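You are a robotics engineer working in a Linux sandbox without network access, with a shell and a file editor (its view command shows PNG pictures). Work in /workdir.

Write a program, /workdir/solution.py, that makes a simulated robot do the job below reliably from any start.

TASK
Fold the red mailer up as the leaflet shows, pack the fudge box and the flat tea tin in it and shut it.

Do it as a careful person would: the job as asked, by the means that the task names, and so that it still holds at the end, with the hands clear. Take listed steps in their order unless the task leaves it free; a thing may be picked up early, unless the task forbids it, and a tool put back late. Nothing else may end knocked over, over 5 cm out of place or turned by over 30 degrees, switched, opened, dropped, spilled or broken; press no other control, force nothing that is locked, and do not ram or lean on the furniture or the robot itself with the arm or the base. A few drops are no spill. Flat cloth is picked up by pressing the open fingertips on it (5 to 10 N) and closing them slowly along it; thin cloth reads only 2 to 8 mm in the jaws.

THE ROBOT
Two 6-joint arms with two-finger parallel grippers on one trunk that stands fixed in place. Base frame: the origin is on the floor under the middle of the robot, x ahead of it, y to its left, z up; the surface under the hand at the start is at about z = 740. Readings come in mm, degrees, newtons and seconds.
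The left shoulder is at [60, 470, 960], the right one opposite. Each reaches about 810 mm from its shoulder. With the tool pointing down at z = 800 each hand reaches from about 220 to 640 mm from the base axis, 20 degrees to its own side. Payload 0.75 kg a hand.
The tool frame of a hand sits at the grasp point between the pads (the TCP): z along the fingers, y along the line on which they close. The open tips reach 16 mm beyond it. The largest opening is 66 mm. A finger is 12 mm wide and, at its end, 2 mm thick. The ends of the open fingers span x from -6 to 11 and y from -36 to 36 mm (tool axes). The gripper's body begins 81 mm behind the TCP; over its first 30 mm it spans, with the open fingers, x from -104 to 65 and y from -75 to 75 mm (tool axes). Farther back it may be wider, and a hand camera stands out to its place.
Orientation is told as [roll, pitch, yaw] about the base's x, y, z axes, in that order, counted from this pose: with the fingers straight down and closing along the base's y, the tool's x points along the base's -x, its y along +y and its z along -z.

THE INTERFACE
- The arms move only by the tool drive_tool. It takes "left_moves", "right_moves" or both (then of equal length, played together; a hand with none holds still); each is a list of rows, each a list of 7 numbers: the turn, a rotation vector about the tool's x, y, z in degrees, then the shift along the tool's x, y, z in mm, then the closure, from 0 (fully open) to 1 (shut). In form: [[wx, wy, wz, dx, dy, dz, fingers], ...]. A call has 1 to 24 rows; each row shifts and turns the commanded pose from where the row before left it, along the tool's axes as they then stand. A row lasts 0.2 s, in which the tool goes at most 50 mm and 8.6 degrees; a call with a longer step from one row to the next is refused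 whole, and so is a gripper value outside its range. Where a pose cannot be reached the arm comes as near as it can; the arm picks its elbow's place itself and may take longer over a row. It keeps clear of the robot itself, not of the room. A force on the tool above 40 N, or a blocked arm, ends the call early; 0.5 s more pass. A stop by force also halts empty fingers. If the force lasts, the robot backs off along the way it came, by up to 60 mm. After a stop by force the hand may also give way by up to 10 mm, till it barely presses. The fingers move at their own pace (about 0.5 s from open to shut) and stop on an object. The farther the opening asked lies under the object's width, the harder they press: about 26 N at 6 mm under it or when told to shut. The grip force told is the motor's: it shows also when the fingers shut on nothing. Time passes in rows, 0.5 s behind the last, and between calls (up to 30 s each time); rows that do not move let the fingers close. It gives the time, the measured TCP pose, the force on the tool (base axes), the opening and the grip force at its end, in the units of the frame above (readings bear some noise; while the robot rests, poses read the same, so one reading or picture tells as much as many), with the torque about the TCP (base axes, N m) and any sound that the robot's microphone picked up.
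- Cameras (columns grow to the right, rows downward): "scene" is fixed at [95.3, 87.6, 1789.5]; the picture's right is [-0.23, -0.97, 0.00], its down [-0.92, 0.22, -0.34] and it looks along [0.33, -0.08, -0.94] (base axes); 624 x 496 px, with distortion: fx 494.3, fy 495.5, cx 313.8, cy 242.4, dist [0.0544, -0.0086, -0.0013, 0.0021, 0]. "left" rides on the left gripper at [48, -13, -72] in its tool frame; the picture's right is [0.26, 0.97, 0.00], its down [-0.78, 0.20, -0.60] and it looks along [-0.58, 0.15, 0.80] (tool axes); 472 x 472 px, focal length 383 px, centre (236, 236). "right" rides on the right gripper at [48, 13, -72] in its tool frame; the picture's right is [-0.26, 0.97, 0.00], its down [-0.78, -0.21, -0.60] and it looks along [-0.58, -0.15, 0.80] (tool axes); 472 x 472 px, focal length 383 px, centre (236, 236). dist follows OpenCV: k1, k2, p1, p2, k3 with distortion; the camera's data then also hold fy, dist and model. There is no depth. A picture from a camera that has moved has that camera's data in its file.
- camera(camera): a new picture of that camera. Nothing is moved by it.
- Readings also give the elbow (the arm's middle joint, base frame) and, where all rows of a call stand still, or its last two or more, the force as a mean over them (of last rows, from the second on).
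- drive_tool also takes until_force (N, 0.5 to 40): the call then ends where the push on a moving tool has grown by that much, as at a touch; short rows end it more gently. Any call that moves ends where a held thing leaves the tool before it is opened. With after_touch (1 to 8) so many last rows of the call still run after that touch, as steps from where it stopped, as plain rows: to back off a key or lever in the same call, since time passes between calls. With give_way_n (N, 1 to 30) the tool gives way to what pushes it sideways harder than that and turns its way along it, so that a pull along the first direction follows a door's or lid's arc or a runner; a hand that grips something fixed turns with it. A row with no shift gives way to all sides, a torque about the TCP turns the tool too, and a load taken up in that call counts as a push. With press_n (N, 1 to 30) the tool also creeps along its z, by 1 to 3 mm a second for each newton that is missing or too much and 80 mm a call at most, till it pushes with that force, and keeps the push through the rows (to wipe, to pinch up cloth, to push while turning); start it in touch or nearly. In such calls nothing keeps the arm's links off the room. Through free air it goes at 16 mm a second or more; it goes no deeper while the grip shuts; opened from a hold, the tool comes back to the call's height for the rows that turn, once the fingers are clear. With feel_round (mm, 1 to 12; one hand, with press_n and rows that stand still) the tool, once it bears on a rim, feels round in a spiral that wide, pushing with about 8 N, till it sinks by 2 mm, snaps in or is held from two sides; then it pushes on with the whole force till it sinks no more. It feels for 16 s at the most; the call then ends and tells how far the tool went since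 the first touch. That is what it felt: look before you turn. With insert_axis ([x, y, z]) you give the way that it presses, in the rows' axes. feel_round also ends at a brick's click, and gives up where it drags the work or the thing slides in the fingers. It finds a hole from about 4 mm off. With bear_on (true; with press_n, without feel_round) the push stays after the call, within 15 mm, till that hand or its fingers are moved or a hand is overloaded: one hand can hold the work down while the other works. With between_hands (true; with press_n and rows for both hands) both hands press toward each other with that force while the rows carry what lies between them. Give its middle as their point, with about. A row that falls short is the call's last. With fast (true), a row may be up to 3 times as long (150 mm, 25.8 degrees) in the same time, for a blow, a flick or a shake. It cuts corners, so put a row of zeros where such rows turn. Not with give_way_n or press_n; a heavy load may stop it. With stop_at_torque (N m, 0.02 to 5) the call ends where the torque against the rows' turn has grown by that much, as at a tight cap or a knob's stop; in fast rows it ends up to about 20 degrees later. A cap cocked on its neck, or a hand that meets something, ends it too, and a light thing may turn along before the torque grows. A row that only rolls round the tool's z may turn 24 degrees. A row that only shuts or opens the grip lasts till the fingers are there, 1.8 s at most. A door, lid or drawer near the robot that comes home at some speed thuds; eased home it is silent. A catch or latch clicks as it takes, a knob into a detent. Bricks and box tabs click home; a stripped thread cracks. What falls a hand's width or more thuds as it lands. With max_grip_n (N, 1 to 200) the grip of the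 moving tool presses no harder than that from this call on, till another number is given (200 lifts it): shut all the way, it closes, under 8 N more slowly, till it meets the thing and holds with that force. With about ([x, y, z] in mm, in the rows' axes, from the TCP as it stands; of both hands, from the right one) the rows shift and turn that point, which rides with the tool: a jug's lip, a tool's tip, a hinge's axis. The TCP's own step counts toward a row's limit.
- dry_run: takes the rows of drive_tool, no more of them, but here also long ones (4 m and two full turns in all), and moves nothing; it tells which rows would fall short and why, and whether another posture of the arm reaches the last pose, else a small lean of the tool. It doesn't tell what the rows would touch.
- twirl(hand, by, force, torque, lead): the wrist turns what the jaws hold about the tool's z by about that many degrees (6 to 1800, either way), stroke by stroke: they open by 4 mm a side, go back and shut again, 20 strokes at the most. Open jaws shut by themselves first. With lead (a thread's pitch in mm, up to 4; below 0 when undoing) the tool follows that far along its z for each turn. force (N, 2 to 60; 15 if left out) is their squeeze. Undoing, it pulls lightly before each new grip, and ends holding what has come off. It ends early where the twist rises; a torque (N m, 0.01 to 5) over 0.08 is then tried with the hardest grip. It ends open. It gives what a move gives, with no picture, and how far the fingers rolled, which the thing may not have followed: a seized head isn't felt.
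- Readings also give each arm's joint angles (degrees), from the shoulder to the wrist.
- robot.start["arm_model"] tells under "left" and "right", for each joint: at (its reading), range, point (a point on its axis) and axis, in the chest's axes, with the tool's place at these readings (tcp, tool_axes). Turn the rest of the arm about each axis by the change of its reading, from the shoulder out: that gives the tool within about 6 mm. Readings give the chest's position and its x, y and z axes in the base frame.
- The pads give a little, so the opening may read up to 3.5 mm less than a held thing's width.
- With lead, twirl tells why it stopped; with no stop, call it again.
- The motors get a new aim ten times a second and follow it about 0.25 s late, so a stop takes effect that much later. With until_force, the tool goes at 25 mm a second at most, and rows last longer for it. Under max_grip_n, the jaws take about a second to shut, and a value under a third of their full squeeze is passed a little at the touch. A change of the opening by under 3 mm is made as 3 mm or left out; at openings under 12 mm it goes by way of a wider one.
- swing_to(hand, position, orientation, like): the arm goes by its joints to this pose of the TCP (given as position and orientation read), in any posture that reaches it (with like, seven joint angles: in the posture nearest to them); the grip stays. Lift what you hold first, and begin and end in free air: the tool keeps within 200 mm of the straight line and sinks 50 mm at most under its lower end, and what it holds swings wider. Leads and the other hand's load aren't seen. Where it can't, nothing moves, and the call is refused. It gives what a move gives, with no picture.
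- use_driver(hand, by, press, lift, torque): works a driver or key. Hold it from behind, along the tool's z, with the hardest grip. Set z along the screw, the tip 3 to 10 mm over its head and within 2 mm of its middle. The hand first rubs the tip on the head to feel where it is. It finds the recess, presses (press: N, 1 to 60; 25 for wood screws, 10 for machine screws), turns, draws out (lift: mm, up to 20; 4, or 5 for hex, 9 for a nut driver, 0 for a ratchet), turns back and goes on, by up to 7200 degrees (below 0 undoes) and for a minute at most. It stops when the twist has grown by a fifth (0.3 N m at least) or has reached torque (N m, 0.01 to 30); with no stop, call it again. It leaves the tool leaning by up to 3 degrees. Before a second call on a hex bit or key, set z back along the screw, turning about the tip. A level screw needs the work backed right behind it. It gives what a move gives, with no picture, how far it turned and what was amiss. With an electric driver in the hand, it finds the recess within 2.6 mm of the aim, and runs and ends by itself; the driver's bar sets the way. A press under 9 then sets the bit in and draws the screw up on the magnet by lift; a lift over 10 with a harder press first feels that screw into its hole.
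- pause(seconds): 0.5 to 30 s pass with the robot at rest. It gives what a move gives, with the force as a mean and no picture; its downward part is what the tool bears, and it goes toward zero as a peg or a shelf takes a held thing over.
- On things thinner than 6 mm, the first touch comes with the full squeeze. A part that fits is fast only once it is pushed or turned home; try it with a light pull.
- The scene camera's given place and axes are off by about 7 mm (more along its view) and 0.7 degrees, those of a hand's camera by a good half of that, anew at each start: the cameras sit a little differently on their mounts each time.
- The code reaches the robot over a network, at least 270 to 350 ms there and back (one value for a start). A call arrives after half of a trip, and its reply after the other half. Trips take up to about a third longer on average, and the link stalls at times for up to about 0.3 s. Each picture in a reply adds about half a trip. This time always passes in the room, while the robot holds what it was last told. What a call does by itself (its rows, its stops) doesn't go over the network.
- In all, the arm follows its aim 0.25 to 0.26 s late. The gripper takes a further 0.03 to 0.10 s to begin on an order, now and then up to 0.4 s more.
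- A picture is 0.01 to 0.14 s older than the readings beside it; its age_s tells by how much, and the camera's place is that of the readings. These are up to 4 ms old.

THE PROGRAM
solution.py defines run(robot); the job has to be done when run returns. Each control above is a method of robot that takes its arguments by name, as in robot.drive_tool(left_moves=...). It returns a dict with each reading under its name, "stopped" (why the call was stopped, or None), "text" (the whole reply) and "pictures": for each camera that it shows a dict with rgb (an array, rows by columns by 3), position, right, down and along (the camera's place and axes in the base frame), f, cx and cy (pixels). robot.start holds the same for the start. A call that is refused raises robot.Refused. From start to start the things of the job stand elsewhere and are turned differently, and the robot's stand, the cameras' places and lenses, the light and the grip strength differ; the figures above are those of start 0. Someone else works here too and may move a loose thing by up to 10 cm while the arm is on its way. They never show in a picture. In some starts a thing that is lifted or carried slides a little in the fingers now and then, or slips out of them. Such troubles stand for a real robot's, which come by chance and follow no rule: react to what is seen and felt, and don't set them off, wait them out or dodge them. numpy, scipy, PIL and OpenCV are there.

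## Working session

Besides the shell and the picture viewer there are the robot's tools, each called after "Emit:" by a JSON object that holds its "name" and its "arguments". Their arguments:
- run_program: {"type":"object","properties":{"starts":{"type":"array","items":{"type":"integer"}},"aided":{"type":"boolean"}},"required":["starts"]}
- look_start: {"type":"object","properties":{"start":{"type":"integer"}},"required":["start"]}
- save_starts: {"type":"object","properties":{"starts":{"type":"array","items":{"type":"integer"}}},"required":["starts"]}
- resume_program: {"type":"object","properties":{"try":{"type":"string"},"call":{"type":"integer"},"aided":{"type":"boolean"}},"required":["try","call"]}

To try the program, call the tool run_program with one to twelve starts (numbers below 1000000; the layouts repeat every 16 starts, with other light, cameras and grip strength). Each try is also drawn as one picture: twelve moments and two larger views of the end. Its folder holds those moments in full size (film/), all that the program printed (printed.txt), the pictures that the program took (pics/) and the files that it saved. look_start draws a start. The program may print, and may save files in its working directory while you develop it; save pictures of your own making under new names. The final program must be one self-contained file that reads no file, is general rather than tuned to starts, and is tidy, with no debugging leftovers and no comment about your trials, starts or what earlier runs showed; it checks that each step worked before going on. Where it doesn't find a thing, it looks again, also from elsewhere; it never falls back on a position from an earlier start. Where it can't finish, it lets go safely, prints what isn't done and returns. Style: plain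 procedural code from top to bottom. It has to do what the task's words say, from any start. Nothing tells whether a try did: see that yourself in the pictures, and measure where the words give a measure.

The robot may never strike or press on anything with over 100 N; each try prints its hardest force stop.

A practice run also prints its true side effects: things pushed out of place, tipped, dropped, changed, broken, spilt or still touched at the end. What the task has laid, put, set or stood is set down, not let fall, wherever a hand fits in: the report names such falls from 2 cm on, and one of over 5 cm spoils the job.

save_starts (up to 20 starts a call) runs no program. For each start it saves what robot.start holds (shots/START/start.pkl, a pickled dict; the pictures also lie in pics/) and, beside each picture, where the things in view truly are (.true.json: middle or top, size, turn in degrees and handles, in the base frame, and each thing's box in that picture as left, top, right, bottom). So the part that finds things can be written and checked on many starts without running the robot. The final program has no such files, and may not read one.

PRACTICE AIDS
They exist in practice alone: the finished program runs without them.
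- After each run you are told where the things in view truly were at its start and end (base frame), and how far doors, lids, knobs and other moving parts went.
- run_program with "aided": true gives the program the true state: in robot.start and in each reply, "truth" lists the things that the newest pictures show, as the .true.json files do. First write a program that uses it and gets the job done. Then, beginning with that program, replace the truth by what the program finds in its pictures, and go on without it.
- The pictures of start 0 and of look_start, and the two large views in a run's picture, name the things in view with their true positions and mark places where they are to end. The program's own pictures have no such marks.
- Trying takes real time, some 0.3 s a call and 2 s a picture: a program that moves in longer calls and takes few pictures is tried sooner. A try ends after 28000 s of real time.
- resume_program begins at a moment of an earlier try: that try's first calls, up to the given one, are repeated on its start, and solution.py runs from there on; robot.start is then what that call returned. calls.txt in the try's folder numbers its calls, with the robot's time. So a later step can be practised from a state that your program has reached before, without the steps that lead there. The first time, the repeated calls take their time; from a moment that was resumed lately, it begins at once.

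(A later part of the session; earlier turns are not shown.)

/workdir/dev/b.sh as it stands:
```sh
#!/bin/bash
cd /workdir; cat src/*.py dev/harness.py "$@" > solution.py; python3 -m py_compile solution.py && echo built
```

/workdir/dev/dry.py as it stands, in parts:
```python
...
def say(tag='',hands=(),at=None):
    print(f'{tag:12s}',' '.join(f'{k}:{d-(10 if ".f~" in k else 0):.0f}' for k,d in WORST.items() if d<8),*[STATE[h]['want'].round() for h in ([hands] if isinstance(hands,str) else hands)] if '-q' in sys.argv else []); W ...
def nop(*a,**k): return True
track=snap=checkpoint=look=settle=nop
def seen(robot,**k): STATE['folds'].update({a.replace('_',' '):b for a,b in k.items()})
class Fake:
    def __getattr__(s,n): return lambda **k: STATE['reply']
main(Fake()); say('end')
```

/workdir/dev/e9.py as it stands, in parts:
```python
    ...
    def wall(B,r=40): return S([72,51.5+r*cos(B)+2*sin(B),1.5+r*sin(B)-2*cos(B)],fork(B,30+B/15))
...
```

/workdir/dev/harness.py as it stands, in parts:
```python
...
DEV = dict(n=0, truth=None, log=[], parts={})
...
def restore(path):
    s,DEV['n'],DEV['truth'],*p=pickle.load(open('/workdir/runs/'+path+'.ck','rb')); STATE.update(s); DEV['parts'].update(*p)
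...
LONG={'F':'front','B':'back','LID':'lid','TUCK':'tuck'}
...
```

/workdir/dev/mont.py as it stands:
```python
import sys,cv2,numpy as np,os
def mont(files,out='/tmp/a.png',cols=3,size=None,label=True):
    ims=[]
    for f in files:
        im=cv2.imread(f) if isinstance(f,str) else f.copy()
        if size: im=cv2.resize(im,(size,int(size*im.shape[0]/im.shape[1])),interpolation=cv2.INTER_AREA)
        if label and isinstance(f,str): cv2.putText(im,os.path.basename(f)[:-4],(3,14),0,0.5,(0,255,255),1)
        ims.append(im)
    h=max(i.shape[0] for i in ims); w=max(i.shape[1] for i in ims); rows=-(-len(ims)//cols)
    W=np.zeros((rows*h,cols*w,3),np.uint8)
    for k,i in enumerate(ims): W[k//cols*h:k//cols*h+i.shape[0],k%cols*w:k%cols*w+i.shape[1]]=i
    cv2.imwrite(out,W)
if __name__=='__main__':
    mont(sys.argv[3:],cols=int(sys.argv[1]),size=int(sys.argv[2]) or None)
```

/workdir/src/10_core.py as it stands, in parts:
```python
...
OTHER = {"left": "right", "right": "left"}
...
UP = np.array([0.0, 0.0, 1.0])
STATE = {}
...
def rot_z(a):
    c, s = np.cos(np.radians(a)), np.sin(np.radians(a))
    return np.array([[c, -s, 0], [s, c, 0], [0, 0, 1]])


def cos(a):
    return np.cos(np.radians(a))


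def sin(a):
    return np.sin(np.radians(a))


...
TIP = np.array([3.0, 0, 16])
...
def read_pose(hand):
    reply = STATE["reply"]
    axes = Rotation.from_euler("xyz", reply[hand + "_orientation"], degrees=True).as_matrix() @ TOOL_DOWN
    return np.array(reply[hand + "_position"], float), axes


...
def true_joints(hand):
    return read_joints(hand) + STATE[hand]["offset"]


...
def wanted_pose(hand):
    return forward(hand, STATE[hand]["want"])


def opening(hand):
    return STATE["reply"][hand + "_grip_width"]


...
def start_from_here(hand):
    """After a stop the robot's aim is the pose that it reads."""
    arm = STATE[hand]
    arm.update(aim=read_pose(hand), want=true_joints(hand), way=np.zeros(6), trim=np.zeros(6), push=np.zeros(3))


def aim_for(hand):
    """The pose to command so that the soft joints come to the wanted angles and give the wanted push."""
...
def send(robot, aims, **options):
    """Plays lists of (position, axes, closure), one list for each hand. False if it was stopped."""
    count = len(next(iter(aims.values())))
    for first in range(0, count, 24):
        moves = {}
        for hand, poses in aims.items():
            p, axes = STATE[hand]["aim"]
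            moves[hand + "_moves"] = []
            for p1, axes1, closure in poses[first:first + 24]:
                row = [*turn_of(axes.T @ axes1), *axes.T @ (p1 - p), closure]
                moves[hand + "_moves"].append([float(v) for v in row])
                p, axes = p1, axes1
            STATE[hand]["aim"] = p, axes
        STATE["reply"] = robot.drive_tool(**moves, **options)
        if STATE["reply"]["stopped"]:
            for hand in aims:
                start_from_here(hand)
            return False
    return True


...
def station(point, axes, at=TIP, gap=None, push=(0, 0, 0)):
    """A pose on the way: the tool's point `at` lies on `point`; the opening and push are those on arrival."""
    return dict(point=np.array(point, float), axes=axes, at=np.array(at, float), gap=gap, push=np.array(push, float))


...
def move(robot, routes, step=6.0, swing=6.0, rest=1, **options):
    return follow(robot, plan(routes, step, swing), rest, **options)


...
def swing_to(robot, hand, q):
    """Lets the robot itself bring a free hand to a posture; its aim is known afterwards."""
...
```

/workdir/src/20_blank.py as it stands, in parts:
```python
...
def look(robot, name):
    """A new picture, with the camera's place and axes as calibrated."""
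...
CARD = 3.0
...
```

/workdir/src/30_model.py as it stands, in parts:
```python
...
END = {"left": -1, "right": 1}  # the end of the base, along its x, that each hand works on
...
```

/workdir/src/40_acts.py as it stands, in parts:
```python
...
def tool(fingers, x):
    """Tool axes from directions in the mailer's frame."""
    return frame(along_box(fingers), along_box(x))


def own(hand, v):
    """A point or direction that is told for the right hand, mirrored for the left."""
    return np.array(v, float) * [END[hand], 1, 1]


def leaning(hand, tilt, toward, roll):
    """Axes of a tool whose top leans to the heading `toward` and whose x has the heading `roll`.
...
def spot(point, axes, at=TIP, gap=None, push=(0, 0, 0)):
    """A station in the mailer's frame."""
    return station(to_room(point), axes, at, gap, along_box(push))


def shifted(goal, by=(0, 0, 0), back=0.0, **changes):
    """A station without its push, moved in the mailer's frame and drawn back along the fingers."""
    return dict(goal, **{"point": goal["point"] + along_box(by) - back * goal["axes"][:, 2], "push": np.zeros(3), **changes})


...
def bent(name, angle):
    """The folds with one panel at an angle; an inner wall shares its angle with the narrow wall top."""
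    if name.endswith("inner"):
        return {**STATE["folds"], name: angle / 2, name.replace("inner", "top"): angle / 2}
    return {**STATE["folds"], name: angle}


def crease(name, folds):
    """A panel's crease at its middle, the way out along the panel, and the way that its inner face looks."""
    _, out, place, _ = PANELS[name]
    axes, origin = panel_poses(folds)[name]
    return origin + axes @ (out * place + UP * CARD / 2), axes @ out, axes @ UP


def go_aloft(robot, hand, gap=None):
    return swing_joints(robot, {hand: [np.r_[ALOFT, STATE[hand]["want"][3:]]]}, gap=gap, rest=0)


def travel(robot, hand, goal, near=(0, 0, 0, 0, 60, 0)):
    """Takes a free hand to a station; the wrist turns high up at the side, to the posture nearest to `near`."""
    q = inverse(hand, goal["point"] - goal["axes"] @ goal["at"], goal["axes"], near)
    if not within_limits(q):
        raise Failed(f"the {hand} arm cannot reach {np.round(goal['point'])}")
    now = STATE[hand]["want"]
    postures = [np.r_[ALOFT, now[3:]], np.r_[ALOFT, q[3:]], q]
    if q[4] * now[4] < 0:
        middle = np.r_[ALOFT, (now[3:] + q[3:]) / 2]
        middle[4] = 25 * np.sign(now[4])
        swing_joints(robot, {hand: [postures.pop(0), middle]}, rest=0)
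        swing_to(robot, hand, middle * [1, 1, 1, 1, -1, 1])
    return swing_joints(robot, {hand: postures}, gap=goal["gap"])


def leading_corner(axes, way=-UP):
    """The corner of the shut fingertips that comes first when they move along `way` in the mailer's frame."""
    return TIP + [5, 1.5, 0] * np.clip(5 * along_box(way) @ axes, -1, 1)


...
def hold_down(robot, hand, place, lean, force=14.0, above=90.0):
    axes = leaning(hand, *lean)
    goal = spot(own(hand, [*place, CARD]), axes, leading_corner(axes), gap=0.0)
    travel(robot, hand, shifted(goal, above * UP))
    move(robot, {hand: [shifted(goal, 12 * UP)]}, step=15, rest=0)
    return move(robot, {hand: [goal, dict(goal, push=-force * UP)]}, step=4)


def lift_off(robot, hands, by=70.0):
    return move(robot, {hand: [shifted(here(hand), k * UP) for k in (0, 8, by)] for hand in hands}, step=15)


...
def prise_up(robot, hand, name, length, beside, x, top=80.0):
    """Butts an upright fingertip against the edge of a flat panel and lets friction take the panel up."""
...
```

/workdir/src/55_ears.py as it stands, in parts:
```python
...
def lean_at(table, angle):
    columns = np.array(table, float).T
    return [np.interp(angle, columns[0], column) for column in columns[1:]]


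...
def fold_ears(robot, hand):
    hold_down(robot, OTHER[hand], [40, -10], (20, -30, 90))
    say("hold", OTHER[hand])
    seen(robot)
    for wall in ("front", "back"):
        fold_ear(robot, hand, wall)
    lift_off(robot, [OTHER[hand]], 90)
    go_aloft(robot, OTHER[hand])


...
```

Emit:
{"name": "resume_program", "arguments": {"try": "023_start13", "call": 102, "aided": true}}

```text
start 13: the program ran to its end; ended at 405 s after 49 calls; force stops 0; side effects: none; picture: runs/024_start13/film.png
truly, at the start (base frame, mm): red mailer middle [330.0, -1.0, 741.0], turned -79.0 degrees; fudge box middle [269.0, 352.0, 748.0], turned 148.0 degrees; red mailer inside top [334.0, 0.0, 743.0], turned -79.0 degrees; flat tea tin middle [351.0, -321.0, 748.0], turned 112.0 degrees; red mailer left back ear middle [387.0, 120.0, 741.0], turned to 0.0 degrees (shut 90.0, open 0.0); red mailer left lid wing middle [468.0, 126.0, 741.0], turned to 0.0 degrees (shut 90.0, open 0.0); red mailer left inner wall middle [295.0, 177.0, 741.0], turned to -0.0 degrees (shut 90.0, open 0.0); red mailer right outer wall middle [353.0, -116.0, 741.0], turned to -0.0 degrees (shut 90.0, open 0.0); red mailer left wall top middle [301.0, 146.0, 741.0], turned to -0.0 degrees (shut 90.0, open 0.0); red mailer right wall top middle [360.0, -148.0, 741.0], turned to -0.0 degrees (shut 90.0, open 0.0); red mailer right front ear middle [274.0, -122.0, 741.0], turned to -0.0 degrees (shut 90.0, open 0.0); red mailer right inner wall middle [366.0, -179.0, 741.0], turned to -0.0 degrees (shut 90.0, open 0.0); red mailer left outer wall middle [308.0, 114.0, 741.0], turned to -0.0 degrees (shut 90.0, open 0.0); red mailer right back ear middle [429.0, -91.0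, 741.0], turned to 0.0 degrees (shut 90.0, open 0.0); red mailer front wall middle [252.0, -17.0, 741.0], turned to 0.0 degrees (shut 90.0, open 0.0); red mailer back wall middle [410.0, 15.0, 741.0], turned to -0.0 degrees (shut 90.0, open 0.0)
truly, at the end (base frame, mm): red mailer middle [379.0, -6.0, 741.0], turned -90.0 degrees; fudge box middle [269.0, 352.0, 748.0], turned 148.0 degrees; red mailer inside top [383.0, -6.0, 743.0], turned -90.0 degrees; flat tea tin middle [351.0, -321.0, 748.0], turned 112.0 degrees; red mailer left inner wall middle [380.0, 176.0, 742.0], turned to -0.0 degrees (shut 90.0, open 0.0); red mailer left wall top middle [380.0, 144.0, 742.0], turned to 0.1 degrees (shut 90.0, open 0.0); red mailer left lid wing middle [456.0, 92.0, 847.0], turned to 0.1 degrees (shut 90.0, open 0.0); red mailer left outer wall middle [380.0, 112.0, 742.0], turned to 0.1 degrees (shut 90.0, open 0.0); red mailer left back ear middle [416.0, 81.0, 774.0], turned to 85.3 degrees (shut 90.0, open 0.0); red mailer left front ear middle [345.0, 81.0, 773.0], turned to 87.2 degrees (shut 90.0, open 0.0); red mailer lid middle [455.0, -6.0, 847.0], turned to 0.5 degrees (shut 90.0, open 0.0); red mailer back wall middle [437.0, -6.0, 770.0], turned to 76.6 degrees (shut 90.0, open 0.0); red mailer front wall middle [322.0, -5.0, 770.0], turned to 79.5 degrees (shut 90.0, open 0.0); red mailer tuck flap middle [472.0, -6.0, 920.0], turned to 0.1 degrees (shut 90.0, open 0.0); red mailer right back ear middle [415.0, -92.0, 774.0], turned to 85.6 degrees (shut 90.0, open 0.0); red mailer right lid wing middle [454.0, -104.0, 847.0], turned to 1.2 degrees (shut 90.0, open 0.0)
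truly, parts that move: red mailer left back ear turns from 90 (shut) to 0 (open) degrees: 0 at the start, -8.7 to 162.8 on the way, 85.3 at the end; red mailer left lid wing turns from 90 (shut) to 0 (open) degrees: 0 at the start, 0 to 0.2 on the way, 0.1 at the end; red mailer left inner wall turns from 90 (shut) to 0 (open) degrees: -0 at the start, -0 to -0 on the way, -0 at the end; red mailer right outer wall turns from 90 (shut) to 0 (open) degrees: -0 at the start, -0 to 0.7 on the way, 0.2 at the end; red mailer left wall top turns from 90 (shut) to 0 (open) degrees: -0 at the start, -0 to 0.2 on the way, 0.1 at the end; red mailer right wall top turns from 90 (shut) to 0 (open) degrees: -0 at the start, -0 to 1.2 on the way, 1 at the end; red mailer right front ear turns from 90 (shut) to 0 (open) degrees: -0 at the start, -0 to 167.7 on the way, 80.7 at the end; red mailer right inner wall turns from 90 (shut) to 0 (open) degrees: -0 at the start, -0 to 1 on the way, 0.9 at the end
[93.5 15.3 12.6] e[-0.6 -2.3  0.3] F[-1.  1. -2.] | B=82 F=78 Lbe=-9 Lfe=-6 Rbe=83 Rfe=88 box 379 -8 741 yaw -90 tilt 0
[121] back 120 r:[69.9 18.3 13.7] e[-1.2 -0.7  2.9] F[-0.  1. -1.] | B=81 F=78 Lbe=-9 Lfe=-6 Rbe=122 Rfe=88 box 379 -8 741 yaw -90 tilt 0
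[122] back 158.0 r:[54.4 36.3  9.7] e[0.5 2.9 0.2] F[ 2. -2.  2.] | B=79 F=78 Lbe=-9 Lfe=-6 Rbe=163 Rfe=88 box 379 -8 741 yaw -90 tilt 0
[123] out r:[164.6  22.5  74.4] e[ 1.4 -2.2 -0.7] F[-1.  2. -2.] | B=79 F=78 Lbe=-9 Lfe=-6 Rbe=86 Rfe=88 box 380 -8 741 yaw -90 tilt 0
[126] ears done | B=79 F=78 Lbe=-9 Rbe=86 Rfe=88 box 378 -6 741 yaw -90 tilt 0
[131] hold r:[38.9 -9.1  4.7] e[ 0.2 -3.3  0.5] F[-0. -0. 22.] | B=79 F=78 Lbe=-9 Lfe=-6 Rbe=86 Rfe=83 box 379 -5 741 yaw -90 tilt 0
[135] behind l:[-113.5  -77.3   12.5] e[-0.4 -1.4 -1.5] F[-2. -1.  2.] | B=79 F=78 Lfe=-6 Rbe=86 Rfe=82 box 379 -5 741 yaw -90 tilt 0
[136] front 30 l:[-117.5  -37.2   13.6] e[ 0.7  0.7 -0.4] F[-2. -3.  2.] | B=79 F=79 Lbe=-9 Lfe=31 Rbe=86 Rfe=81 box 379 -5 741 yaw -90 tilt 0
[137] front 80 l:[-93.6 -18.2  13.9] e[ 1.6 -0.4  1.7] F[-3. -2.  2.] | B=79 F=80 Lbe=-9 Lfe=82 Rbe=86 Rfe=81 box 379 -5 741 yaw -90 tilt 0
[138] front 120 l:[-71.3 -20.4   9.6] e[ 0.4 -1.8 -1.2] F[-3. -1.  2.] | B=79 F=80 Lbe=-9 Lfe=122 Rbe=86 Rfe=81 box 379 -5 741 yaw -90 tilt 0
[139] front 158.0 l:[-52.9 -37.2   7.2] e[ 1.  -3.9 -2.3] F[-2. -1.  3.] | B=79 F=80 Lbe=-9 Lfe=166 Rbe=86 Rfe=81 box 379 -5 741 yaw -90 tilt 0
[140] out l:[-168.6  -32.3   68.8] e[-0.9 -1.8 -1.6] F[ 1.  2. -2.] | B=79 F=80 Lbe=-9 Lfe=87 Rbe=86 Rfe=81 box 379 -5 741 yaw -90 tilt 0
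[143] behind l:[-112.7   76.    15.2] e[ 0.2 -0.3  1.2] F[-2. -3.  2.] | B=79 F=80 Lbe=-9 Lfe=87 Rbe=86 Rfe=81 box 379 -5 741 yaw -90 tilt 0
[144] back 30 l:[-117.9   38.    13.5] e[ 0.7 -0.7 -0.5] F[ 0.  5. -2.] | B=81 F=80 Lbe=32 Lfe=87 Rbe=86 Rfe=81 box 379 -5 741 yaw -90 tilt 0
[145] back 80 l:[-91.6  15.4  11.2] e[ 2.4 -2.2 -1.1] F[-0.  3. -2.] | B=82 F=80 Lbe=84 Lfe=87 Rbe=86 Rfe=81 box 379 -5 741 yaw -90 tilt 0
[146] back 120 l:[-68.9  19.6  14.3] e[2.2 0.6 3.5] F[-1.  1.  1.] | B=79 F=80 Lbe=123 Lfe=87 Rbe=86 Rfe=81 box 379 -5 741 yaw -90 tilt 0
[147] back 158.0 l:[-53.9  37.4  13.1] e[0.  4.  3.6] F[-3. -3.  2.] | B=77 F=80 Lbe=163 Lfe=87 Rbe=86 Rfe=81 box 379 -5 741 yaw -90 tilt 0
[148] out l:[-163.9   23.8   73.8] e[-0.7 -1.  -1.3] F[ 2.  3. -2.] | B=77 F=80 Lbe=85 Lfe=87 Rbe=86 Rfe=81 box 379 -5 741 yaw -90 tilt 0
[151] ears done | B=77 F=80 Lbe=85 Lfe=87 Rbe=86 box 379 -6 741 yaw -90 tilt 0
```

```bash
cd /workdir; head -11 runs/024_start13/printed.txt | cut -c1-170
```

```text
[107] hold l:[-40.2  -9.8   3.3] e[-1.5 -4.  -0.9] F[-4. -2. 27.] | B=82 F=85 Lbe=-9 Lfe=-7 Rbe=3 Rfe=5 box 379 -7 741 yaw -90 tilt 0
[110] behind r:[113.3 -77.9  10.4] e[ 0.3 -2.  -3.6] F[ 1. -1.  2.] | B=82 F=85 Lbe=-9 Lfe=-7 Rfe=5 box 379 -8 741 yaw -90 tilt 0
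[111] front 30 r:[119.1 -37.8  12.9] e[ 0.9  0.2 -1.1] F[ 2. -3.  3.] | B=82 F=84 Lbe=-9 Lfe=-7 Rbe=3 Rfe=30 box 379 -8 741 yaw -90 tilt 0
[112] front 80 r:[ 93.4 -18.5  10.9] e[-1.8 -0.7 -1.3] F[ 2. -1.  0.] | B=82 F=84 Lbe=-9 Lfe=-7 Rbe=3 Rfe=83 box 379 -8 741 yaw -90 tilt 0
[113] front 120 r:[ 70.2 -23.4   9.4] e[-1.6 -4.9 -1.4] F[ 3. -1.  0.] | B=82 F=82 Lbe=-9 Lfe=-7 Rbe=3 Rfe=128 box 379 -8 741 yaw -90 tilt 0
[114] front 158.0 r:[ 53.7 -37.9   7.1] e[-0.2 -4.6 -2.4] F[ 2. -0.  2.] | B=82 F=78 Lbe=-9 Lfe=-7 Rbe=3 Rfe=168 box 379 -8 741 yaw -90 tilt 0
[115] out r:[167.9 -31.4  71.1] e[ 0.3 -1.   0.8] F[-2.  1. -1.] | B=82 F=78 Lbe=-9 Lfe=-7 Rbe=3 Rfe=88 box 379 -8 741 yaw -90 tilt 0
[118] behind r:[114.4  75.1  12.6] e[ 1.5 -1.1 -1.4] F[-1. -1.  1.] | B=82 F=78 Lbe=-9 Lfe=-6 Rbe=3 Rfe=88 box 379 -8 741 yaw -90 tilt 0
[119] back 30 r:[119.5  36.6  13.8] e[ 0.9 -2.1 -0.2] F[-0.  3. -2.] | B=82 F=78 Lbe=-9 Lfe=-6 Rbe=33 Rfe=88 box 379 -8 741 yaw -90 tilt 0
[120] back 80 r:[93.5 15.3 12.6] e[-0.6 -2.3  0.3] F[-1.  1. -2.] | B=82 F=78 Lbe=-9 Lfe=-6 Rbe=83 Rfe=88 box 379 -8 741 yaw -90 tilt 0
[121] back 120 r:[69.9 18.3 13.7] e[-1.2 -0.7  2.9] F[-0.  1. -1.] | B=81 F=78 Lbe=-9 Lfe=-6 Rbe=122 Rfe=88 box 379 -8 741 yaw -90 tilt 0
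```

```bash
cd /workdir; sed -i 's/hold_down(robot, OTHER\[hand\], \[40, -10\], (20, -30, 90))/hold_down(robot, OTHER[hand], [30, -6], (16, -30, 90))/' src/55_ears.py
cat > src/60_rolls.py <<'EOF'


# ---------------------------------------------------------------- the double side walls

def on_inner_wall(hand, outer, inner, radius):
    """A point on the outside of an inner wall, and the way that the wall folds there."""
    name = f"{hand} inner"
    pivot, way, face = crease(name, {**bent(name, inner), f"{hand} outer": outer})
    return pivot + radius * way - face * CARD / 2, face


def lift_side(robot, hand):
    """Prises an inner wall off the table and, by its root, stands the outer wall up."""
    name = f"{hand} inner"
    hold_down(robot, OTHER[hand], [22, -4], (16, -30, 90))
    say("hold", OTHER[hand])
    seen(robot)
    prise_up(robot, hand, name, 55.7, [0, -24, 0], [0, 1, 0], 95)
    seen(robot, **{name: 23, f"{hand} top": 23})
    say("prised", hand)
    lift_off(robot, [hand], 50)
    axes, route = leaning(hand, 50, -5, 45), []
    for outer, inner in zip(np.linspace(0, 92, 10), np.linspace(60, 90, 10)):
        point, face = on_inner_wall(hand, outer, inner, 12)
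        route.append(spot(point + [0, -10, 0], axes, leading_corner(axes, face), 0.0, face * (1 + outer / 30)))
    travel(robot, hand, shifted(route[0], own(hand, [60, 0, 30]), 30), [0, 0, 0, -90, -50, -40])
    move(robot, {hand: [shifted(route[0], own(hand, [50, 0, -4])), shifted(route[0])]}, step=8)
    say("under", hand)
    for k in range(3):
        move(robot, {hand: route[3 * k + 1:3 * k + 4]}, step=6)
        STATE["folds"].update({f"{hand} outer": 30 * k + 30, name: 35 + 5 * k, f"{hand} top": 35 + 5 * k})
        say(f"lift {k}", hand)
    STATE["folds"].update({f"{hand} outer": 47, name: 23, f"{hand} top": 23})
    move(robot, {hand: [shifted(goal) for goal in route[:2:-1]] + [shifted(route[3], back=70)]}, step=10)
    say("out", hand)
    lift_off(robot, [OTHER[hand]], 90)
    go_aloft(robot, OTHER[hand])
EOF
cat > dev/e17.py <<'EOF'
def main(robot):
    restore('024_start13/151'); seen(robot)
    go_aloft(robot,'left')
    lift_side(robot,'right'); look(robot,'scene'); seen(robot); say('done')
EOF
python3 - <<'EOF'
s=open('/workdir/dev/dry.py').read()
s=s.replace("def seen(robot,**k): STATE['folds'].update(","def seen(robot,**k):\n    if not DEV.get('once'): DEV['once']=1; STATE['folds'].update({LONG[a]:b for a,b in DEV['parts'].items()}); track0()\n    STATE['folds'].update(").replace("track=snap=","track0=track; track=snap=")
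open('/workdir/dev/dry.py','w').write(s)
EOF
python3 dev/dry.py dev/e17.py -q; dev/b.sh dev/e17.py
```

```text
hold          [  55.   44.   83.    2.   37. -127.]
edge          [  41.   29.  113.   11.   33. -149.]
top           [  47.   27.  101.    7.   47. -138.]
prised        [  47.   25.  100.    7.   50. -137.]
under        r.f~right inner:-8 [ 26.  35. 124. -78. -42. -23.]
lift 0       r.f~right inner:-9 [ 29.  29. 124. -83. -40. -14.]
lift 1       r.f~right inner:-7 [ 34.  27. 120. -85. -37.  -5.]
lift 2       r.f~right inner:-6 [ 39.  29. 115. -84. -34.  -1.]
out          r.f~right inner:-13 [ 20.  18. 130. -95. -44.  -7.]
done         
end          
built
```

Emit:
{"name": "resume_program", "arguments": {"try": "024_start13", "call": 151, "aided": true}}

```text
start 13: the program ran to its end; ended at 479 s after 23 calls; force stops 0; side effects: none; picture: runs/025_start13/film.png
truly, at the start (base frame, mm): red mailer middle [330.0, -1.0, 741.0], turned -79.0 degrees; fudge box middle [269.0, 352.0, 748.0], turned 148.0 degrees; red mailer inside top [334.0, 0.0, 743.0], turned -79.0 degrees; flat tea tin middle [351.0, -321.0, 748.0], turned 112.0 degrees; red mailer left back ear middle [387.0, 120.0, 741.0], turned to 0.0 degrees (shut 90.0, open 0.0); red mailer left lid wing middle [468.0, 126.0, 741.0], turned to 0.0 degrees (shut 90.0, open 0.0); red mailer left inner wall middle [295.0, 177.0, 741.0], turned to -0.0 degrees (shut 90.0, open 0.0); red mailer right outer wall middle [353.0, -116.0, 741.0], turned to -0.0 degrees (shut 90.0, open 0.0); red mailer left wall top middle [301.0, 146.0, 741.0], turned to -0.0 degrees (shut 90.0, open 0.0); red mailer right wall top middle [360.0, -148.0, 741.0], turned to -0.0 degrees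 (shut 90.0, open 0.0); red mailer right front ear middle [274.0, -122.0, 741.0], turned to -0.0 degrees (shut 90.0, open 0.0); red mailer right inner wall middle [366.0, -179.0, 741.0], turned to -0.0 degrees (shut 90.0, open 0.0); red mailer left outer wall middle [308.0, 114.0, 741.0], turned to -0.0 degrees (shut 90.0, open 0.0); red mailer right back ear middle [429.0, -91.0, 741.0], turned to 0.0 degrees (shut 90.0, open 0.0); red mailer front wall middle [252.0, -17.0, 741.0], turned to 0.0 degrees (shut 90.0, open 0.0); red mailer back wall middle [410.0, 15.0, 741.0], turned to -0.0 degrees (shut 90.0, open 0.0)
truly, at the end (base frame, mm): red mailer middle [379.0, -6.0, 741.0], turned -90.0 degrees; fudge box middle [269.0, 352.0, 748.0], turned 148.0 degrees; red mailer inside top [383.0, -6.0, 743.0], turned -90.0 degrees; flat tea tin middle [350.0, -280.0, 748.0], turned 111.0 degrees; red mailer right inner wall middle [378.0, -135.0, 821.0], turned to 4.6 degrees (shut 90.0, open 0.0); red mailer right wall top middle [378.0, -132.0, 789.0], turned to 29.4 degrees (shut 90.0, open 0.0); red mailer right outer wall middle [378.0, -113.0, 764.0], turned to 49.9 degrees (shut 90.0, open 0.0); red mailer right front ear middle [340.0, -91.0, 774.0], turned to 88.2 degrees (shut 90.0, open 0.0); red mailer right lid wing middle [463.0, -104.0, 845.0], turned to 1.1 degrees (shut 90.0, open 0.0); red mailer right back ear middle [417.0, -92.0, 775.0], turned to 85.7 degrees (shut 90.0, open 0.0); red mailer front wall middle [319.0, -5.0, 769.0], turned to 73.1 degrees (shut 90.0, open 0.0); red mailer lid middle [463.0, -6.0, 844.0], turned to 0.4 degrees (shut 90.0, open 0.0); red mailer back wall middle [439.0, -6.0, 769.0], turned to 71.9 degrees (shut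 90.0, open 0.0); red mailer tuck flap middle [486.0, -6.0, 916.0], turned to 0.1 degrees (shut 90.0, open 0.0); red mailer left lid wing middle [464.0, 92.0, 845.0], turned to 0.1 degrees (shut 90.0, open 0.0); red mailer left front ear middle [341.0, 81.0, 774.0], turned to 87.1 degrees (shut 90.0, open 0.0)
truly, parts that move: red mailer left back ear turns from 90 (shut) to 0 (open) degrees: 0 at the start, -8.7 to 162.8 on the way, 85.2 at the end; red mailer left lid wing turns from 90 (shut) to 0 (open) degrees: 0 at the start, 0 to 0.2 on the way, 0.1 at the end; red mailer left inner wall turns from 90 (shut) to 0 (open) degrees: -0 at the start, -0 to -0 on the way, -0 at the end; red mailer right outer wall turns from 90 (shut) to 0 (open) degrees: -0 at the start, -0 to 99.7 on the way, 49.9 at the end; red mailer left wall top turns from 90 (shut) to 0 (open) degrees: -0 at the start, -0 to 0.2 on the way, 0.1 at the end; red mailer right wall top turns from 90 (shut) to 0 (open) degrees: -0 at the start, -0 to 61.9 on the way, 29.4 at the end; red mailer right front ear turns from 90 (shut) to 0 (open) degrees: -0 at the start, -0 to 167.7 on the way, 88.2 at the end; red mailer right inner wall turns from 90 (shut) to 0 (open) degrees: -0 at the start, -0 to 14.6 on the way, 4.6 at the end
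[157] hold l:[-22.7  -3.1   3.2] e[-2.1 -2.5 -0.7] F[-3.  1. 26.] | B=77 F=80 Lbe=85 Lfe=87 Rbe=86 Rfe=81 box 379 -6 741 yaw -90 tilt 0
[160] edge r:[206.9 -24.5   1.1] e[-1.8 -0.5  1.1] F[12. -6. 10.] | B=77 F=80 Lbe=85 Lfe=87 Rbe=86 Rfe=81 box 379 -6 741 yaw -90 tilt 0
[161] top r:[152.3 -26.7  52.2] e[ 7.3 -2.7 -9.9] F[ 4. -2.  1.] | B=77 F=80 Lbe=85 Lfe=87 Rbe=86 Rfe=81 Rin=15 Rout=8 Rtop=62 box 379 -6 741 yaw -90 tilt 0
[162] prised r:[123.8 -24.6  79.5] e[ 3.  -0.4 -1.4] F[ 2.  0. -2.] | B=77 F=80 Lbe=85 Lfe=87 Rbe=86 Rfe=81 Rin=10 Rout=24 Rtop=53 box 379 -6 741 yaw -90 tilt 0
[167] under r:[163.9  -7.7   8.7] e[ 1.5 -0.4 -2.4] F[ 2. -2.  2.] | B=77 F=80 Lbe=85 Lfe=87 Rbe=86 Rfe=81 Rin=6 Rout=12 Rtop=38 box 379 -6 741 yaw -90 tilt 0
[168] lift 0 r:[143.   -6.   47.3] e[-0.2  1.4  1.3] F[ 2. -1. -2.] | B=77 F=80 Lbe=85 Lfe=87 Rbe=86 Rfe=81 Rin=7 Rout=35 Rtop=41 box 379 -6 741 yaw -90 tilt 0
[169] lift 1 r:[105.7 -10.5  67.9] e[ 1.   0.1 -1.8] F[ 1.  1. -1.] | B=77 F=80 Lbe=85 Lfe=87 Rbe=86 Rfe=84 Rin=7 Rout=70 Rtop=41 box 379 -6 741 yaw -90 tilt 0
[170] lift 2 r:[ 70.1 -11.9  66.4] e[ 4.   0.8 -2.4] F[ 6. -2.  8.] | B=75 F=76 Lbe=85 Lfe=87 Rbe=140 Rfe=145 Rin=5 Rout=100 Rtop=53 box 379 -6 741 yaw -90 tilt 0
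[171] out r:[196.4 -13.1  90.9] e[-0.3 -1.  -0. ] F[-1.  3. -2.] | B=72 F=73 Lbe=85 Lfe=87 Rbe=86 Rfe=88 Rin=5 Rout=50 Rtop=29 box 379 -6 741 yaw -90 tilt 0
[174] done | B=72 F=73 Lfe=87 Rbe=86 Rfe=88 Rin=5 Rout=50 Rtop=29 box 379 -6 741 yaw -90 tilt 0
```

```bash
cd /workdir; ls runs/025_start13/film; python3 dev/mont.py 3 420 runs/025_start13/film/0[5-9]*.png runs/025_start13/film/10*.png
python3 - <<'EOF'
s=open('src/40_acts.py').read()
s=s.replace('''        return {**STATE["folds"], name: angle / 2, name.replace("inner", "top"): angle / 2}''','''        top = np.interp(angle, [0, 90, 180], [0, 72, 90])
        return {**STATE["folds"], name: angle - top, name.replace("inner", "top"): top}''')
open('src/40_acts.py','w').write(s)
s=open('src/60_rolls.py').read()
s=s.replace('zip(np.linspace(0, 92, 10), np.linspace(60, 90, 10))','zip(np.linspace(8, 83, 10), np.linspace(46, 52, 10))').replace('face * (1 + outer / 30)','face * outer / 30')
s+='''

def astride(hand, outer, inner, lean, radius=32.0):
    """Open fingers over a side wall's corner: one on the inner wall, the other on or behind the outer wall."""
    upper, face = on_inner_wall(hand, outer, inner, radius)
    pivot, way, inward = crease(f"{hand} outer", {f"{hand} outer": outer})
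    span = pivot + np.interp(inner, [110, 170], [42, 28]) * way - inward * CARD / 2 - upper
    slope = min(np.degrees(np.arctan2(-span[2], END[hand] * span[0])), 50)
    span = np.linalg.norm(span) * own(hand, [cos(slope), 0, -sin(slope)])
    fingers = leaning(hand, *lean, 0)[:, 2] @ rot_z(STATE["box"][2])
    span[1] = -(span @ fingers) / fingers[1]
    axes = tool(fingers, END[hand] * np.cross(span, fingers))
    push = face * np.interp(inner, [40, 80, 120, 170], [1, 4, 4, 0]) + inward * np.interp(inner, [80, 110], [0, 3.5])
    return spot(upper + span * [0.5, 0, 0.5] + [0, 2, 0], axes, gap=min(np.linalg.norm(span), 64), push=push)


def grip_front(robot, hand, force=10.0):
    """Holds the mailer down by its front wall, with the wall upright."""
    axes = leaning(hand, 24, 0, 180)
    pivot, up, _ = crease("front", STATE["folds"])
    grip = spot(pivot + own(hand, [42, 0, 0]) + 40 * up, axes, gap=36.0)
    travel(robot, hand, shifted(grip, 70 * UP))
    STATE["folds"]["front"] = 90.0
    upright = spot(pivot + own(hand, [42, 0, 40]), axes, gap=0.0)
    move(robot, {hand: [grip, upright]}, step=7, rest=3)
    move(robot, {hand: [dict(upright, push=-force * UP)]})


ROLL_WAY = [(35, 50, 42, -62), (55, 62, 44, -62), (72, 75, 44, -64), (88, 84, 42, -68), (120, 87, 36, -78), (150, 89, 30, -86),
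            (178, 90, 26, -90)]


def roll_in(robot, hand):
    """Pinches an inner wall down against the outer one until its tab clicks into the base."""
    grip_front(robot, OTHER[hand])
    say("hold", OTHER[hand])
    seen(robot)
    stations = {}
    for inner in np.linspace(35, 178, 19):
        outer, tilt, toward = lean_at(ROLL_WAY, inner)
        stations[inner] = astride(hand, outer, inner, (tilt, toward))
    route = list(stations.values())
    travel(robot, hand, shifted(route[0], own(hand, [25, 0, 20]), 40))
    move(robot, {hand: [shifted(route[0], own(hand, [15, 0, 0])), route[0]]}, step=8)
    say("at", hand)
    for k in range(6):
        move(robot, {hand: route[3 * k + 1:3 * k + 4]}, step=5)
        inner = list(stations)[3 * k + 3]
        STATE["folds"] = {**bent(f"{hand} inner", inner), f"{hand} outer": lean_at(ROLL_WAY, inner)[0]}
        say(f"roll {inner:.0f} gap {opening(hand)}", hand)
    move(robot, {hand: [dict(route[-1], gap=0.0)]}, step=2, rest=3)
    say(f"shut {opening(hand)}", hand)
    move(robot, {hand: [dict(route[-1], gap=0.0, push=route[-1]["push"] - 8 * UP)]}, rest=2)
    say(f"down {opening(hand)}", hand)
    move(robot, {hand: [shifted(route[-1], gap=40.0)]}, step=3, rest=2)
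    say("open", hand)
    move(robot, {hand: [shifted(route[-1], back=70, gap=40.0)]}, step=10)
    say("out", hand)
'''
open('src/60_rolls.py','w').write(s)
EOF
cat > dev/e18.py <<'EOF'
def main(robot):
    restore('025_start13/174'); seen(robot)
    roll_in(robot,'right'); look(robot,'scene'); seen(robot); say('done')
EOF
python3 dev/dry.py dev/e18.py -q; dev/b.sh dev/e18.py
```

```text
00_253s.png
01_267s.png
02_301s.png
03_318s.png
04_335s.png
05_355s.png
06_398s.png
07_405s.png
08_427s.png
09_453s.png
10_478s.png
11_479s.png
hold          [ 52.  32. 100.  29.  31. 120.]
at           r.f~right inner:-5 [  53.   20.  128. -116.   18.   32.]
roll 59 gap 58.23806486884991 r.f~right top:-3 r.f~right inner:-6 [  57.   23.  122. -106.   21.   23.]
roll 83 gap 50.74750691796324 r.f~right outer:-4 r.f~right top:-7 r.f~right inner:-8 [ 61.  29. 114. -87.  24.  -1.]
roll 106 gap 40.796095888373365 r.f~right outer:-4 r.f~right top:-4 r.f~right inner:-5 [ 62.  31. 108. -68.  29. -44.]
roll 130 gap 33.394694019026446 r.f~right inner:-5 [ 62.  34. 103. -54.  33. -71.]
roll 154 gap 23.37621376239657 r.f~right inner:-4 [ 61.  35.  99. -44.  37. -91.]
roll 178 gap 11.07444367627425 r.f~right outer:-3 r.f~right top:-2 r.f~right inner:-6 [  60.   36.   98.  -37.   39. -109.]
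shut 2.0     r.f~right front ear:-3 r.f~right outer:-6 r.f~right top:-6 r.f~right inner:-6 [  60.   36.   98.  -37.   39. -109.]
down 2.0     r.f~right front ear:-3 r.f~right outer:-6 r.f~right top:-6 r.f~right inner:-6 [  60.   36.   98.  -37.   39. -109.]
open         r.f~right outer:-3 r.f~right top:-2 r.f~right inner:-2 [  60.   36.   98.  -37.   39. -109.]
out           [  63.   26.  101.  -33.   46. -112.]
done         
end          
built
```

View /tmp/a.png

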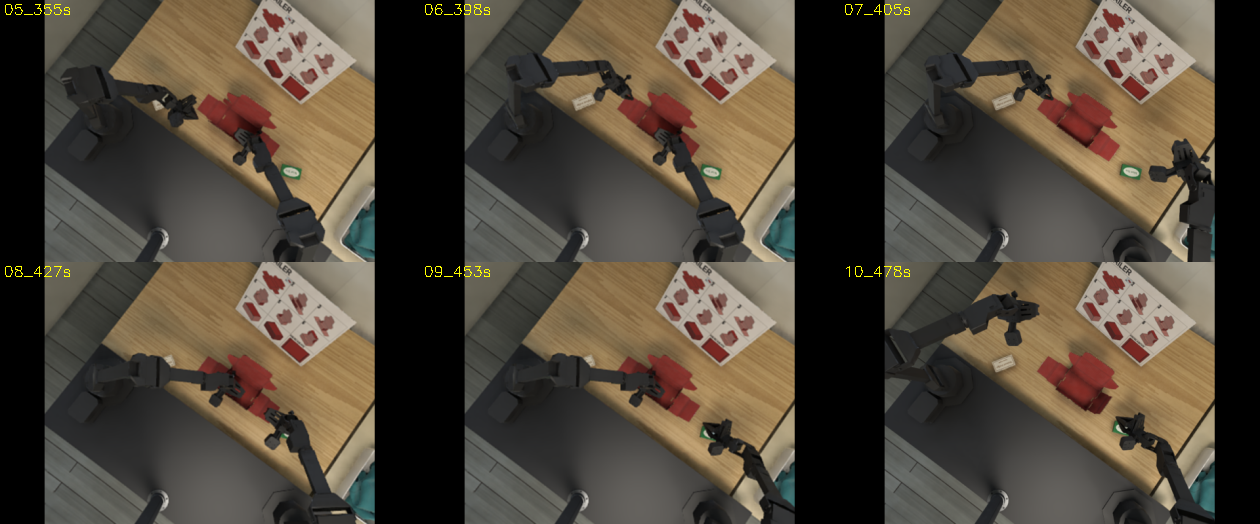

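```bash
cd /workdir; sed -i 's/(35, 50, 42, -62), (55, 62, 44, -62), (72, 75, 44, -64), (88, 84, 42, -68)/(35, 50, 40, -70), (55, 62, 40, -70), (72, 75, 40, -70), (88, 84, 40, -72)/' src/60_rolls.py; python3 dev/dry.py dev/e18.py -q | head -4; dev/b.sh dev/e18.py
```

```text
hold          [ 52.  32. 100.  29.  31. 120.]
at           r.f~right inner:-6 [ 56.  21. 125. -92.  22.  14.]
roll 59 gap 63.155693819220346 r.f~right top:-3 r.f~right inner:-6 [ 59.  24. 118. -79.  24.   3.]
roll 83 gap 53.30286024023325 r.f~right outer:-4 r.f~right top:-5 r.f~right inner:-9 [ 62.  29. 111. -73.  27. -10.]
built
```

Emit:
{"name": "resume_program", "arguments": {"try": "025_start13", "call": 174, "aided": true}}

```text
start 13: the program ran to its end; ended at 536 s after 20 calls; force stops 0; side effects: gift mailer front is still touched; picture: runs/026_start13/film.png
truly, at the start (base frame, mm): red mailer middle [330.0, -1.0, 741.0], turned -79.0 degrees; fudge box middle [269.0, 352.0, 748.0], turned 148.0 degrees; red mailer inside top [334.0, 0.0, 743.0], turned -79.0 degrees; flat tea tin middle [351.0, -321.0, 748.0], turned 112.0 degrees; red mailer left back ear middle [387.0, 120.0, 741.0], turned to 0.0 degrees (shut 90.0, open 0.0); red mailer left lid wing middle [468.0, 126.0, 741.0], turned to 0.0 degrees (shut 90.0, open 0.0); red mailer left inner wall middle [295.0, 177.0, 741.0], turned to -0.0 degrees (shut 90.0, open 0.0); red mailer right outer wall middle [353.0, -116.0, 741.0], turned to -0.0 degrees (shut 90.0, open 0.0); red mailer left wall top middle [301.0, 146.0, 741.0], turned to -0.0 degrees (shut 90.0, open 0.0); red mailer right wall top middle [360.0, -148.0, 741.0], turned to -0.0 degrees (shut 90.0, open 0.0); red mailer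 right front ear middle [274.0, -122.0, 741.0], turned to -0.0 degrees (shut 90.0, open 0.0); red mailer right inner wall middle [366.0, -179.0, 741.0], turned to -0.0 degrees (shut 90.0, open 0.0); red mailer left outer wall middle [308.0, 114.0, 741.0], turned to -0.0 degrees (shut 90.0, open 0.0); red mailer right back ear middle [429.0, -91.0, 741.0], turned to 0.0 degrees (shut 90.0, open 0.0); red mailer front wall middle [252.0, -17.0, 741.0], turned to 0.0 degrees (shut 90.0, open 0.0); red mailer back wall middle [410.0, 15.0, 741.0], turned to -0.0 degrees (shut 90.0, open 0.0)
truly, at the end (base frame, mm): red mailer middle [378.0, -6.0, 742.0], turned -91.0 degrees; fudge box middle [269.0, 352.0, 748.0], turned 148.0 degrees; red mailer inside top [382.0, -6.0, 743.0], turned -91.0 degrees; flat tea tin middle [350.0, -280.0, 748.0], turned 111.0 degrees; red mailer left front ear middle [350.0, 81.0, 770.0], turned to 87.1 degrees (shut 90.0, open 0.0); red mailer front wall middle [326.0, -5.0, 771.0], turned to 88.9 degrees (shut 90.0, open 0.0); red mailer right inner wall middle [377.0, -106.0, 806.0], turned to 66.9 degrees (shut 90.0, open 0.0); red mailer right wall top middle [377.0, -131.0, 790.0], turned to 34.8 degrees (shut 90.0, open 0.0); red mailer right front ear middle [348.0, -91.0, 770.0], turned to 88.2 degrees (shut 90.0, open 0.0); red mailer left back ear middle [416.0, 81.0, 774.0], turned to 85.1 degrees (shut 90.0, open 0.0); red mailer left outer wall middle [379.0, 112.0, 742.0], turned to 0.8 degrees (shut 90.0, open 0.0); red mailer right outer wall middle [377.0, -113.0, 764.0], turned to 50.9 degrees (shut 90.0, open 0.0); red mailer right back ear middle [414.0, -93.0, 774.0], turned to 84.5 degrees (shut 90.0, open 0.0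); red mailer right lid wing middle [456.0, -105.0, 846.0], turned to 1.1 degrees (shut 90.0, open 0.0); red mailer left wall top middle [380.0, 144.0, 743.0], turned to 0.1 degrees (shut 90.0, open 0.0); red mailer back wall middle [437.0, -6.0, 770.0], turned to 75.0 degrees (shut 90.0, open 0.0)
truly, parts that move: red mailer left back ear turns from 90 (shut) to 0 (open) degrees: 0 at the start, 0 to 85.3 on the way, 85.1 at the end; red mailer left lid wing turns from 90 (shut) to 0 (open) degrees: 0 at the start, 0 to 0.1 on the way, 0.1 at the end; red mailer left inner wall turns from 90 (shut) to 0 (open) degrees: -0 at the start, -0 to -0 on the way, -0 at the end; red mailer right outer wall turns from 90 (shut) to 0 (open) degrees: -0 at the start, -0 to 99.7 on the way, 50.9 at the end; red mailer left wall top turns from 90 (shut) to 0 (open) degrees: -0 at the start, -0 to 0.1 on the way, 0.1 at the end; red mailer right wall top turns from 90 (shut) to 0 (open) degrees: -0 at the start, -0 to 65 on the way, 34.8 at the end; red mailer right front ear turns from 90 (shut) to 0 (open) degrees: -0 at the start, -0 to 145 on the way, 88.2 at the end; red mailer right inner wall turns from 90 (shut) to 0 (open) degrees: -0 at the start, -0 to 116 on the way, 66.9 at the end
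[179] hold l:[-42.1 -52.5  38.3] e[-0.1 -1.  -3.2] F[ 1.  1. 18.] | B=73 F=89 Lbe=85 Lfe=87 Rfe=88 Rin=5 Rout=50 Rtop=29 box 379 -6 742 yaw -90 tilt 0
[183] at r:[148.6   0.7  61. ] e[ 0.  -1.3 -2.7] F[ 2. -0.  1.] | B=73 F=88 Lbe=85 Lfe=87 Rbe=86 Rfe=88 Rin=5 Rout=58 Rtop=32 box 379 -6 742 yaw -90 tilt 0
[184] roll 59 gap 63.5 r:[110.5  -0.9  65.2] e[ 0.3 -2.9 -3.3] F[ 4. -1.  2.] | B=73 F=88 Lbe=85 Lfe=87 Rbe=86 Rfe=88 Rin=5 Rout=80 Rtop=32 box 379 -6 742 yaw -90 tilt 0
[185] roll 83 gap 53.0 r:[84.2  2.4 53.9] e[ 5.5  0.4 -4.1] F[6. 1. 4.] | B=73 F=88 Lbe=85 Lfe=87 Rbe=98 Rfe=93 Rin=19 Rout=91 Rtop=64 box 379 -5 741 yaw -90 tilt 0
[186] roll 106 gap 41.5 r:[73.5 -0.3 47.6] e[-0.2 -2.3 -2.4] F[2. 0. 4.] | B=74 F=88 Lbe=85 Lfe=87 Rbe=99 Rfe=90 Rin=50 Rout=90 Rtop=65 box 379 -5 741 yaw -90 tilt 0
[187] roll 130 gap 32.0 r:[73.1 -0.6 41.3] e[-1.4 -2.6  0.6] F[ 2. -1.  4.] | B=73 F=88 Lbe=85 Lfe=87 Rbe=95 Rfe=90 Rin=76 Rout=90 Rtop=60 box 379 -5 741 yaw -90 tilt 0
   !! 188 stopped in row 4 (right hand): the held thing left the tool; the commanded pose is now the measured one
[188] roll 154 gap 25.0 r:[76.6  1.1 36.1] e[ 0.4 -0.3 -0.2] F[ 2. -1.  4.] | B=74 F=88 Lbe=85 Lfe=87 Rbe=89 Rfe=89 Rin=101 Rout=89 Rtop=52 box 379 -4 741 yaw -89 tilt 0
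[189] roll 178 gap 17.8 r:[77.8  5.7 38. ] e[-6.4  3.7  9.2] F[ 2.  1. -0.] | B=74 F=89 Lbe=85 Lfe=87 Rbe=89 Rfe=90 Rin=115 Rout=90 Rtop=50 box 382 -3 742 yaw -87 tilt 1
[190] shut 17.8 r:[77.9  6.3 38.6] e[-6.3  4.3  9.8] F[ 3.  0. -1.] | B=74 F=89 Lbe=85 Lfe=87 Rbe=89 Rfe=90 Rin=115 Rout=90 Rtop=50 box 382 -3 743 yaw -87 tilt 1
[191] down 17.5 r:[78.1  5.3 37.6] e[-6.1  3.3  8.8] F[0. 2. 4.] | B=75 F=89 Lbe=85 Lfe=87 Rbe=89 Rfe=90 Rin=116 Rout=90 Rtop=51 box 381 -2 742 yaw -87 tilt 0
[192] open r:[77.6  3.5 36.8] e[-6.6  1.5  8. ] F[-0. -1. -0.] | B=75 F=89 Lbe=85 Lfe=87 Rbe=89 Rfe=89 Rin=102 Rout=89 Rtop=46 box 380 -4 742 yaw -89 tilt 0
[193] out r:[ 82.7 -27.6 102.4] e[-1.5  1.  10.7] F[-3.  2. -2.] | B=75 F=89 Lbe=85 Lfe=87 Rbe=84 Rfe=88 Rin=67 Rout=51 Rtop=35 box 378 -6 742 yaw -91 tilt 0
[194] done | B=75 F=89 Lbe=85 Lfe=87 Rbe=84 Rfe=88 Rin=67 Rout=51 Rtop=35 box 378 -6 742 yaw -91 tilt 0
```

```bash
cd /workdir; python3 - <<'EOF'
s=open('src/10_core.py').read()
s=s.replace('''    """After a stop the robot's aim is the pose that it reads."""
    arm = STATE[hand]
    arm.update(aim=read_pose(hand), want=true_joints(hand), way=np.zeros(6), trim=np.zeros(6), push=np.zeros(3))
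''','''    """After a stop the robot holds the arm where it is; its aim is then only roughly known."""
    arm = STATE[hand]
    arm.update(want=true_joints(hand), way=np.zeros(6), trim=np.zeros(6), push=np.zeros(3), aim_known=False)
    arm["aim"] = aim_for(hand)
''').replace('''    STATE[hand]["aim"] = p, axes
    if STATE["reply"]["stopped"]:''','''    STATE[hand].update(aim=(p, axes), aim_known=True)
    if STATE["reply"]["stopped"]:''')
open('src/10_core.py','w').write(s)
s=open('src/40_acts.py').read()
s=s.replace('''    if q[4] * now[4] < 0:''','''    if q[4] * now[4] < 0 or not STATE[hand].get("aim_known", True):''').replace('swing_to(robot, hand, middle * [1, 1, 1, 1, -1, 1])','swing_to(robot, hand, np.r_[middle[:4], 25 * np.sign(q[4]), middle[5]])')
s=s.replace("top = np.interp(angle, [0, 90, 180], [0, 72, 90])","top = np.interp(angle, [0, 105], [0, 90])")
open('src/40_acts.py','w').write(s)
s=open('src/60_rolls.py').read()
s=s.replace('''ROLL_WAY =''','''def grip_back_ear(robot, hand, force=10.0):
    """Holds the mailer down by a folded back ear, with the back wall upright."""
    name, route = f"{hand} back ear", []
    for angle in (STATE["folds"]["back"], 93):
        folds = {"back": angle, name: 88}
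        (pivot, up, _), out = crease("back", folds), crease(name, folds)[1]
        route.append(spot(pivot + own(hand, [85, 0, 0]) + 30 * up + 34 * out, leaning(hand, angle - 60, -88, 90), gap=0.0))
    travel(robot, hand, shifted(route[0], back=70, gap=30.0))
    move(robot, {hand: [dict(route[0], gap=30.0), route[0]]}, step=7, rest=3)
    STATE["folds"]["back"] = 93.0
    move(robot, {hand: [route[1], dict(route[1], push=-force * UP)]}, step=4, swing=4)


def let_go(robot, hand, gap=30.0):
    goal = station(wanted_pose(hand)[0] + wanted_pose(hand)[1] @ TIP, wanted_pose(hand)[1])
    move(robot, {hand: [goal, dict(goal, gap=gap)]}, step=3, rest=2)
    move(robot, {hand: [shifted(goal, 30 * UP, 50)]}, step=10, rest=0)


ROLL_WAY =''')
s=s.replace('''    grip_front(robot, OTHER[hand])
    say("hold", OTHER[hand])
    seen(robot)
''','''    seen(robot)
''')
open('src/60_rolls.py','w').write(s)
EOF
cat > dev/e17.py <<'EOF'
def main(robot):
    restore('024_start13/151'); seen(robot)
    go_aloft(robot,'left')
    lift_side(robot,'right'); look(robot,'scene'); seen(robot); say('done')
    grip_back_ear(robot,'left'); say('ear','left'); let_go(robot,'left'); say('free','left')
    grip_front(robot,'left'); say('front','left')
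    roll_in(robot,'right'); look(robot,'scene'); seen(robot); say('done')
EOF
python3 dev/dry.py dev/e17.py -q | grep -A3 done | head -5; dev/b.sh dev/e17.py
```

```text
done         
ear          l.cam~lid:7 l.f~left back ear:-3 l.cam~left wing:-8 [ 61.  37.  99. -50.  37. -80.]
free         l.f~left back ear:-3 [ 64.  26. 101. -43.  45. -86.]
front         [ 52.  32. 100.  29.  31. 120.]
--
built
```

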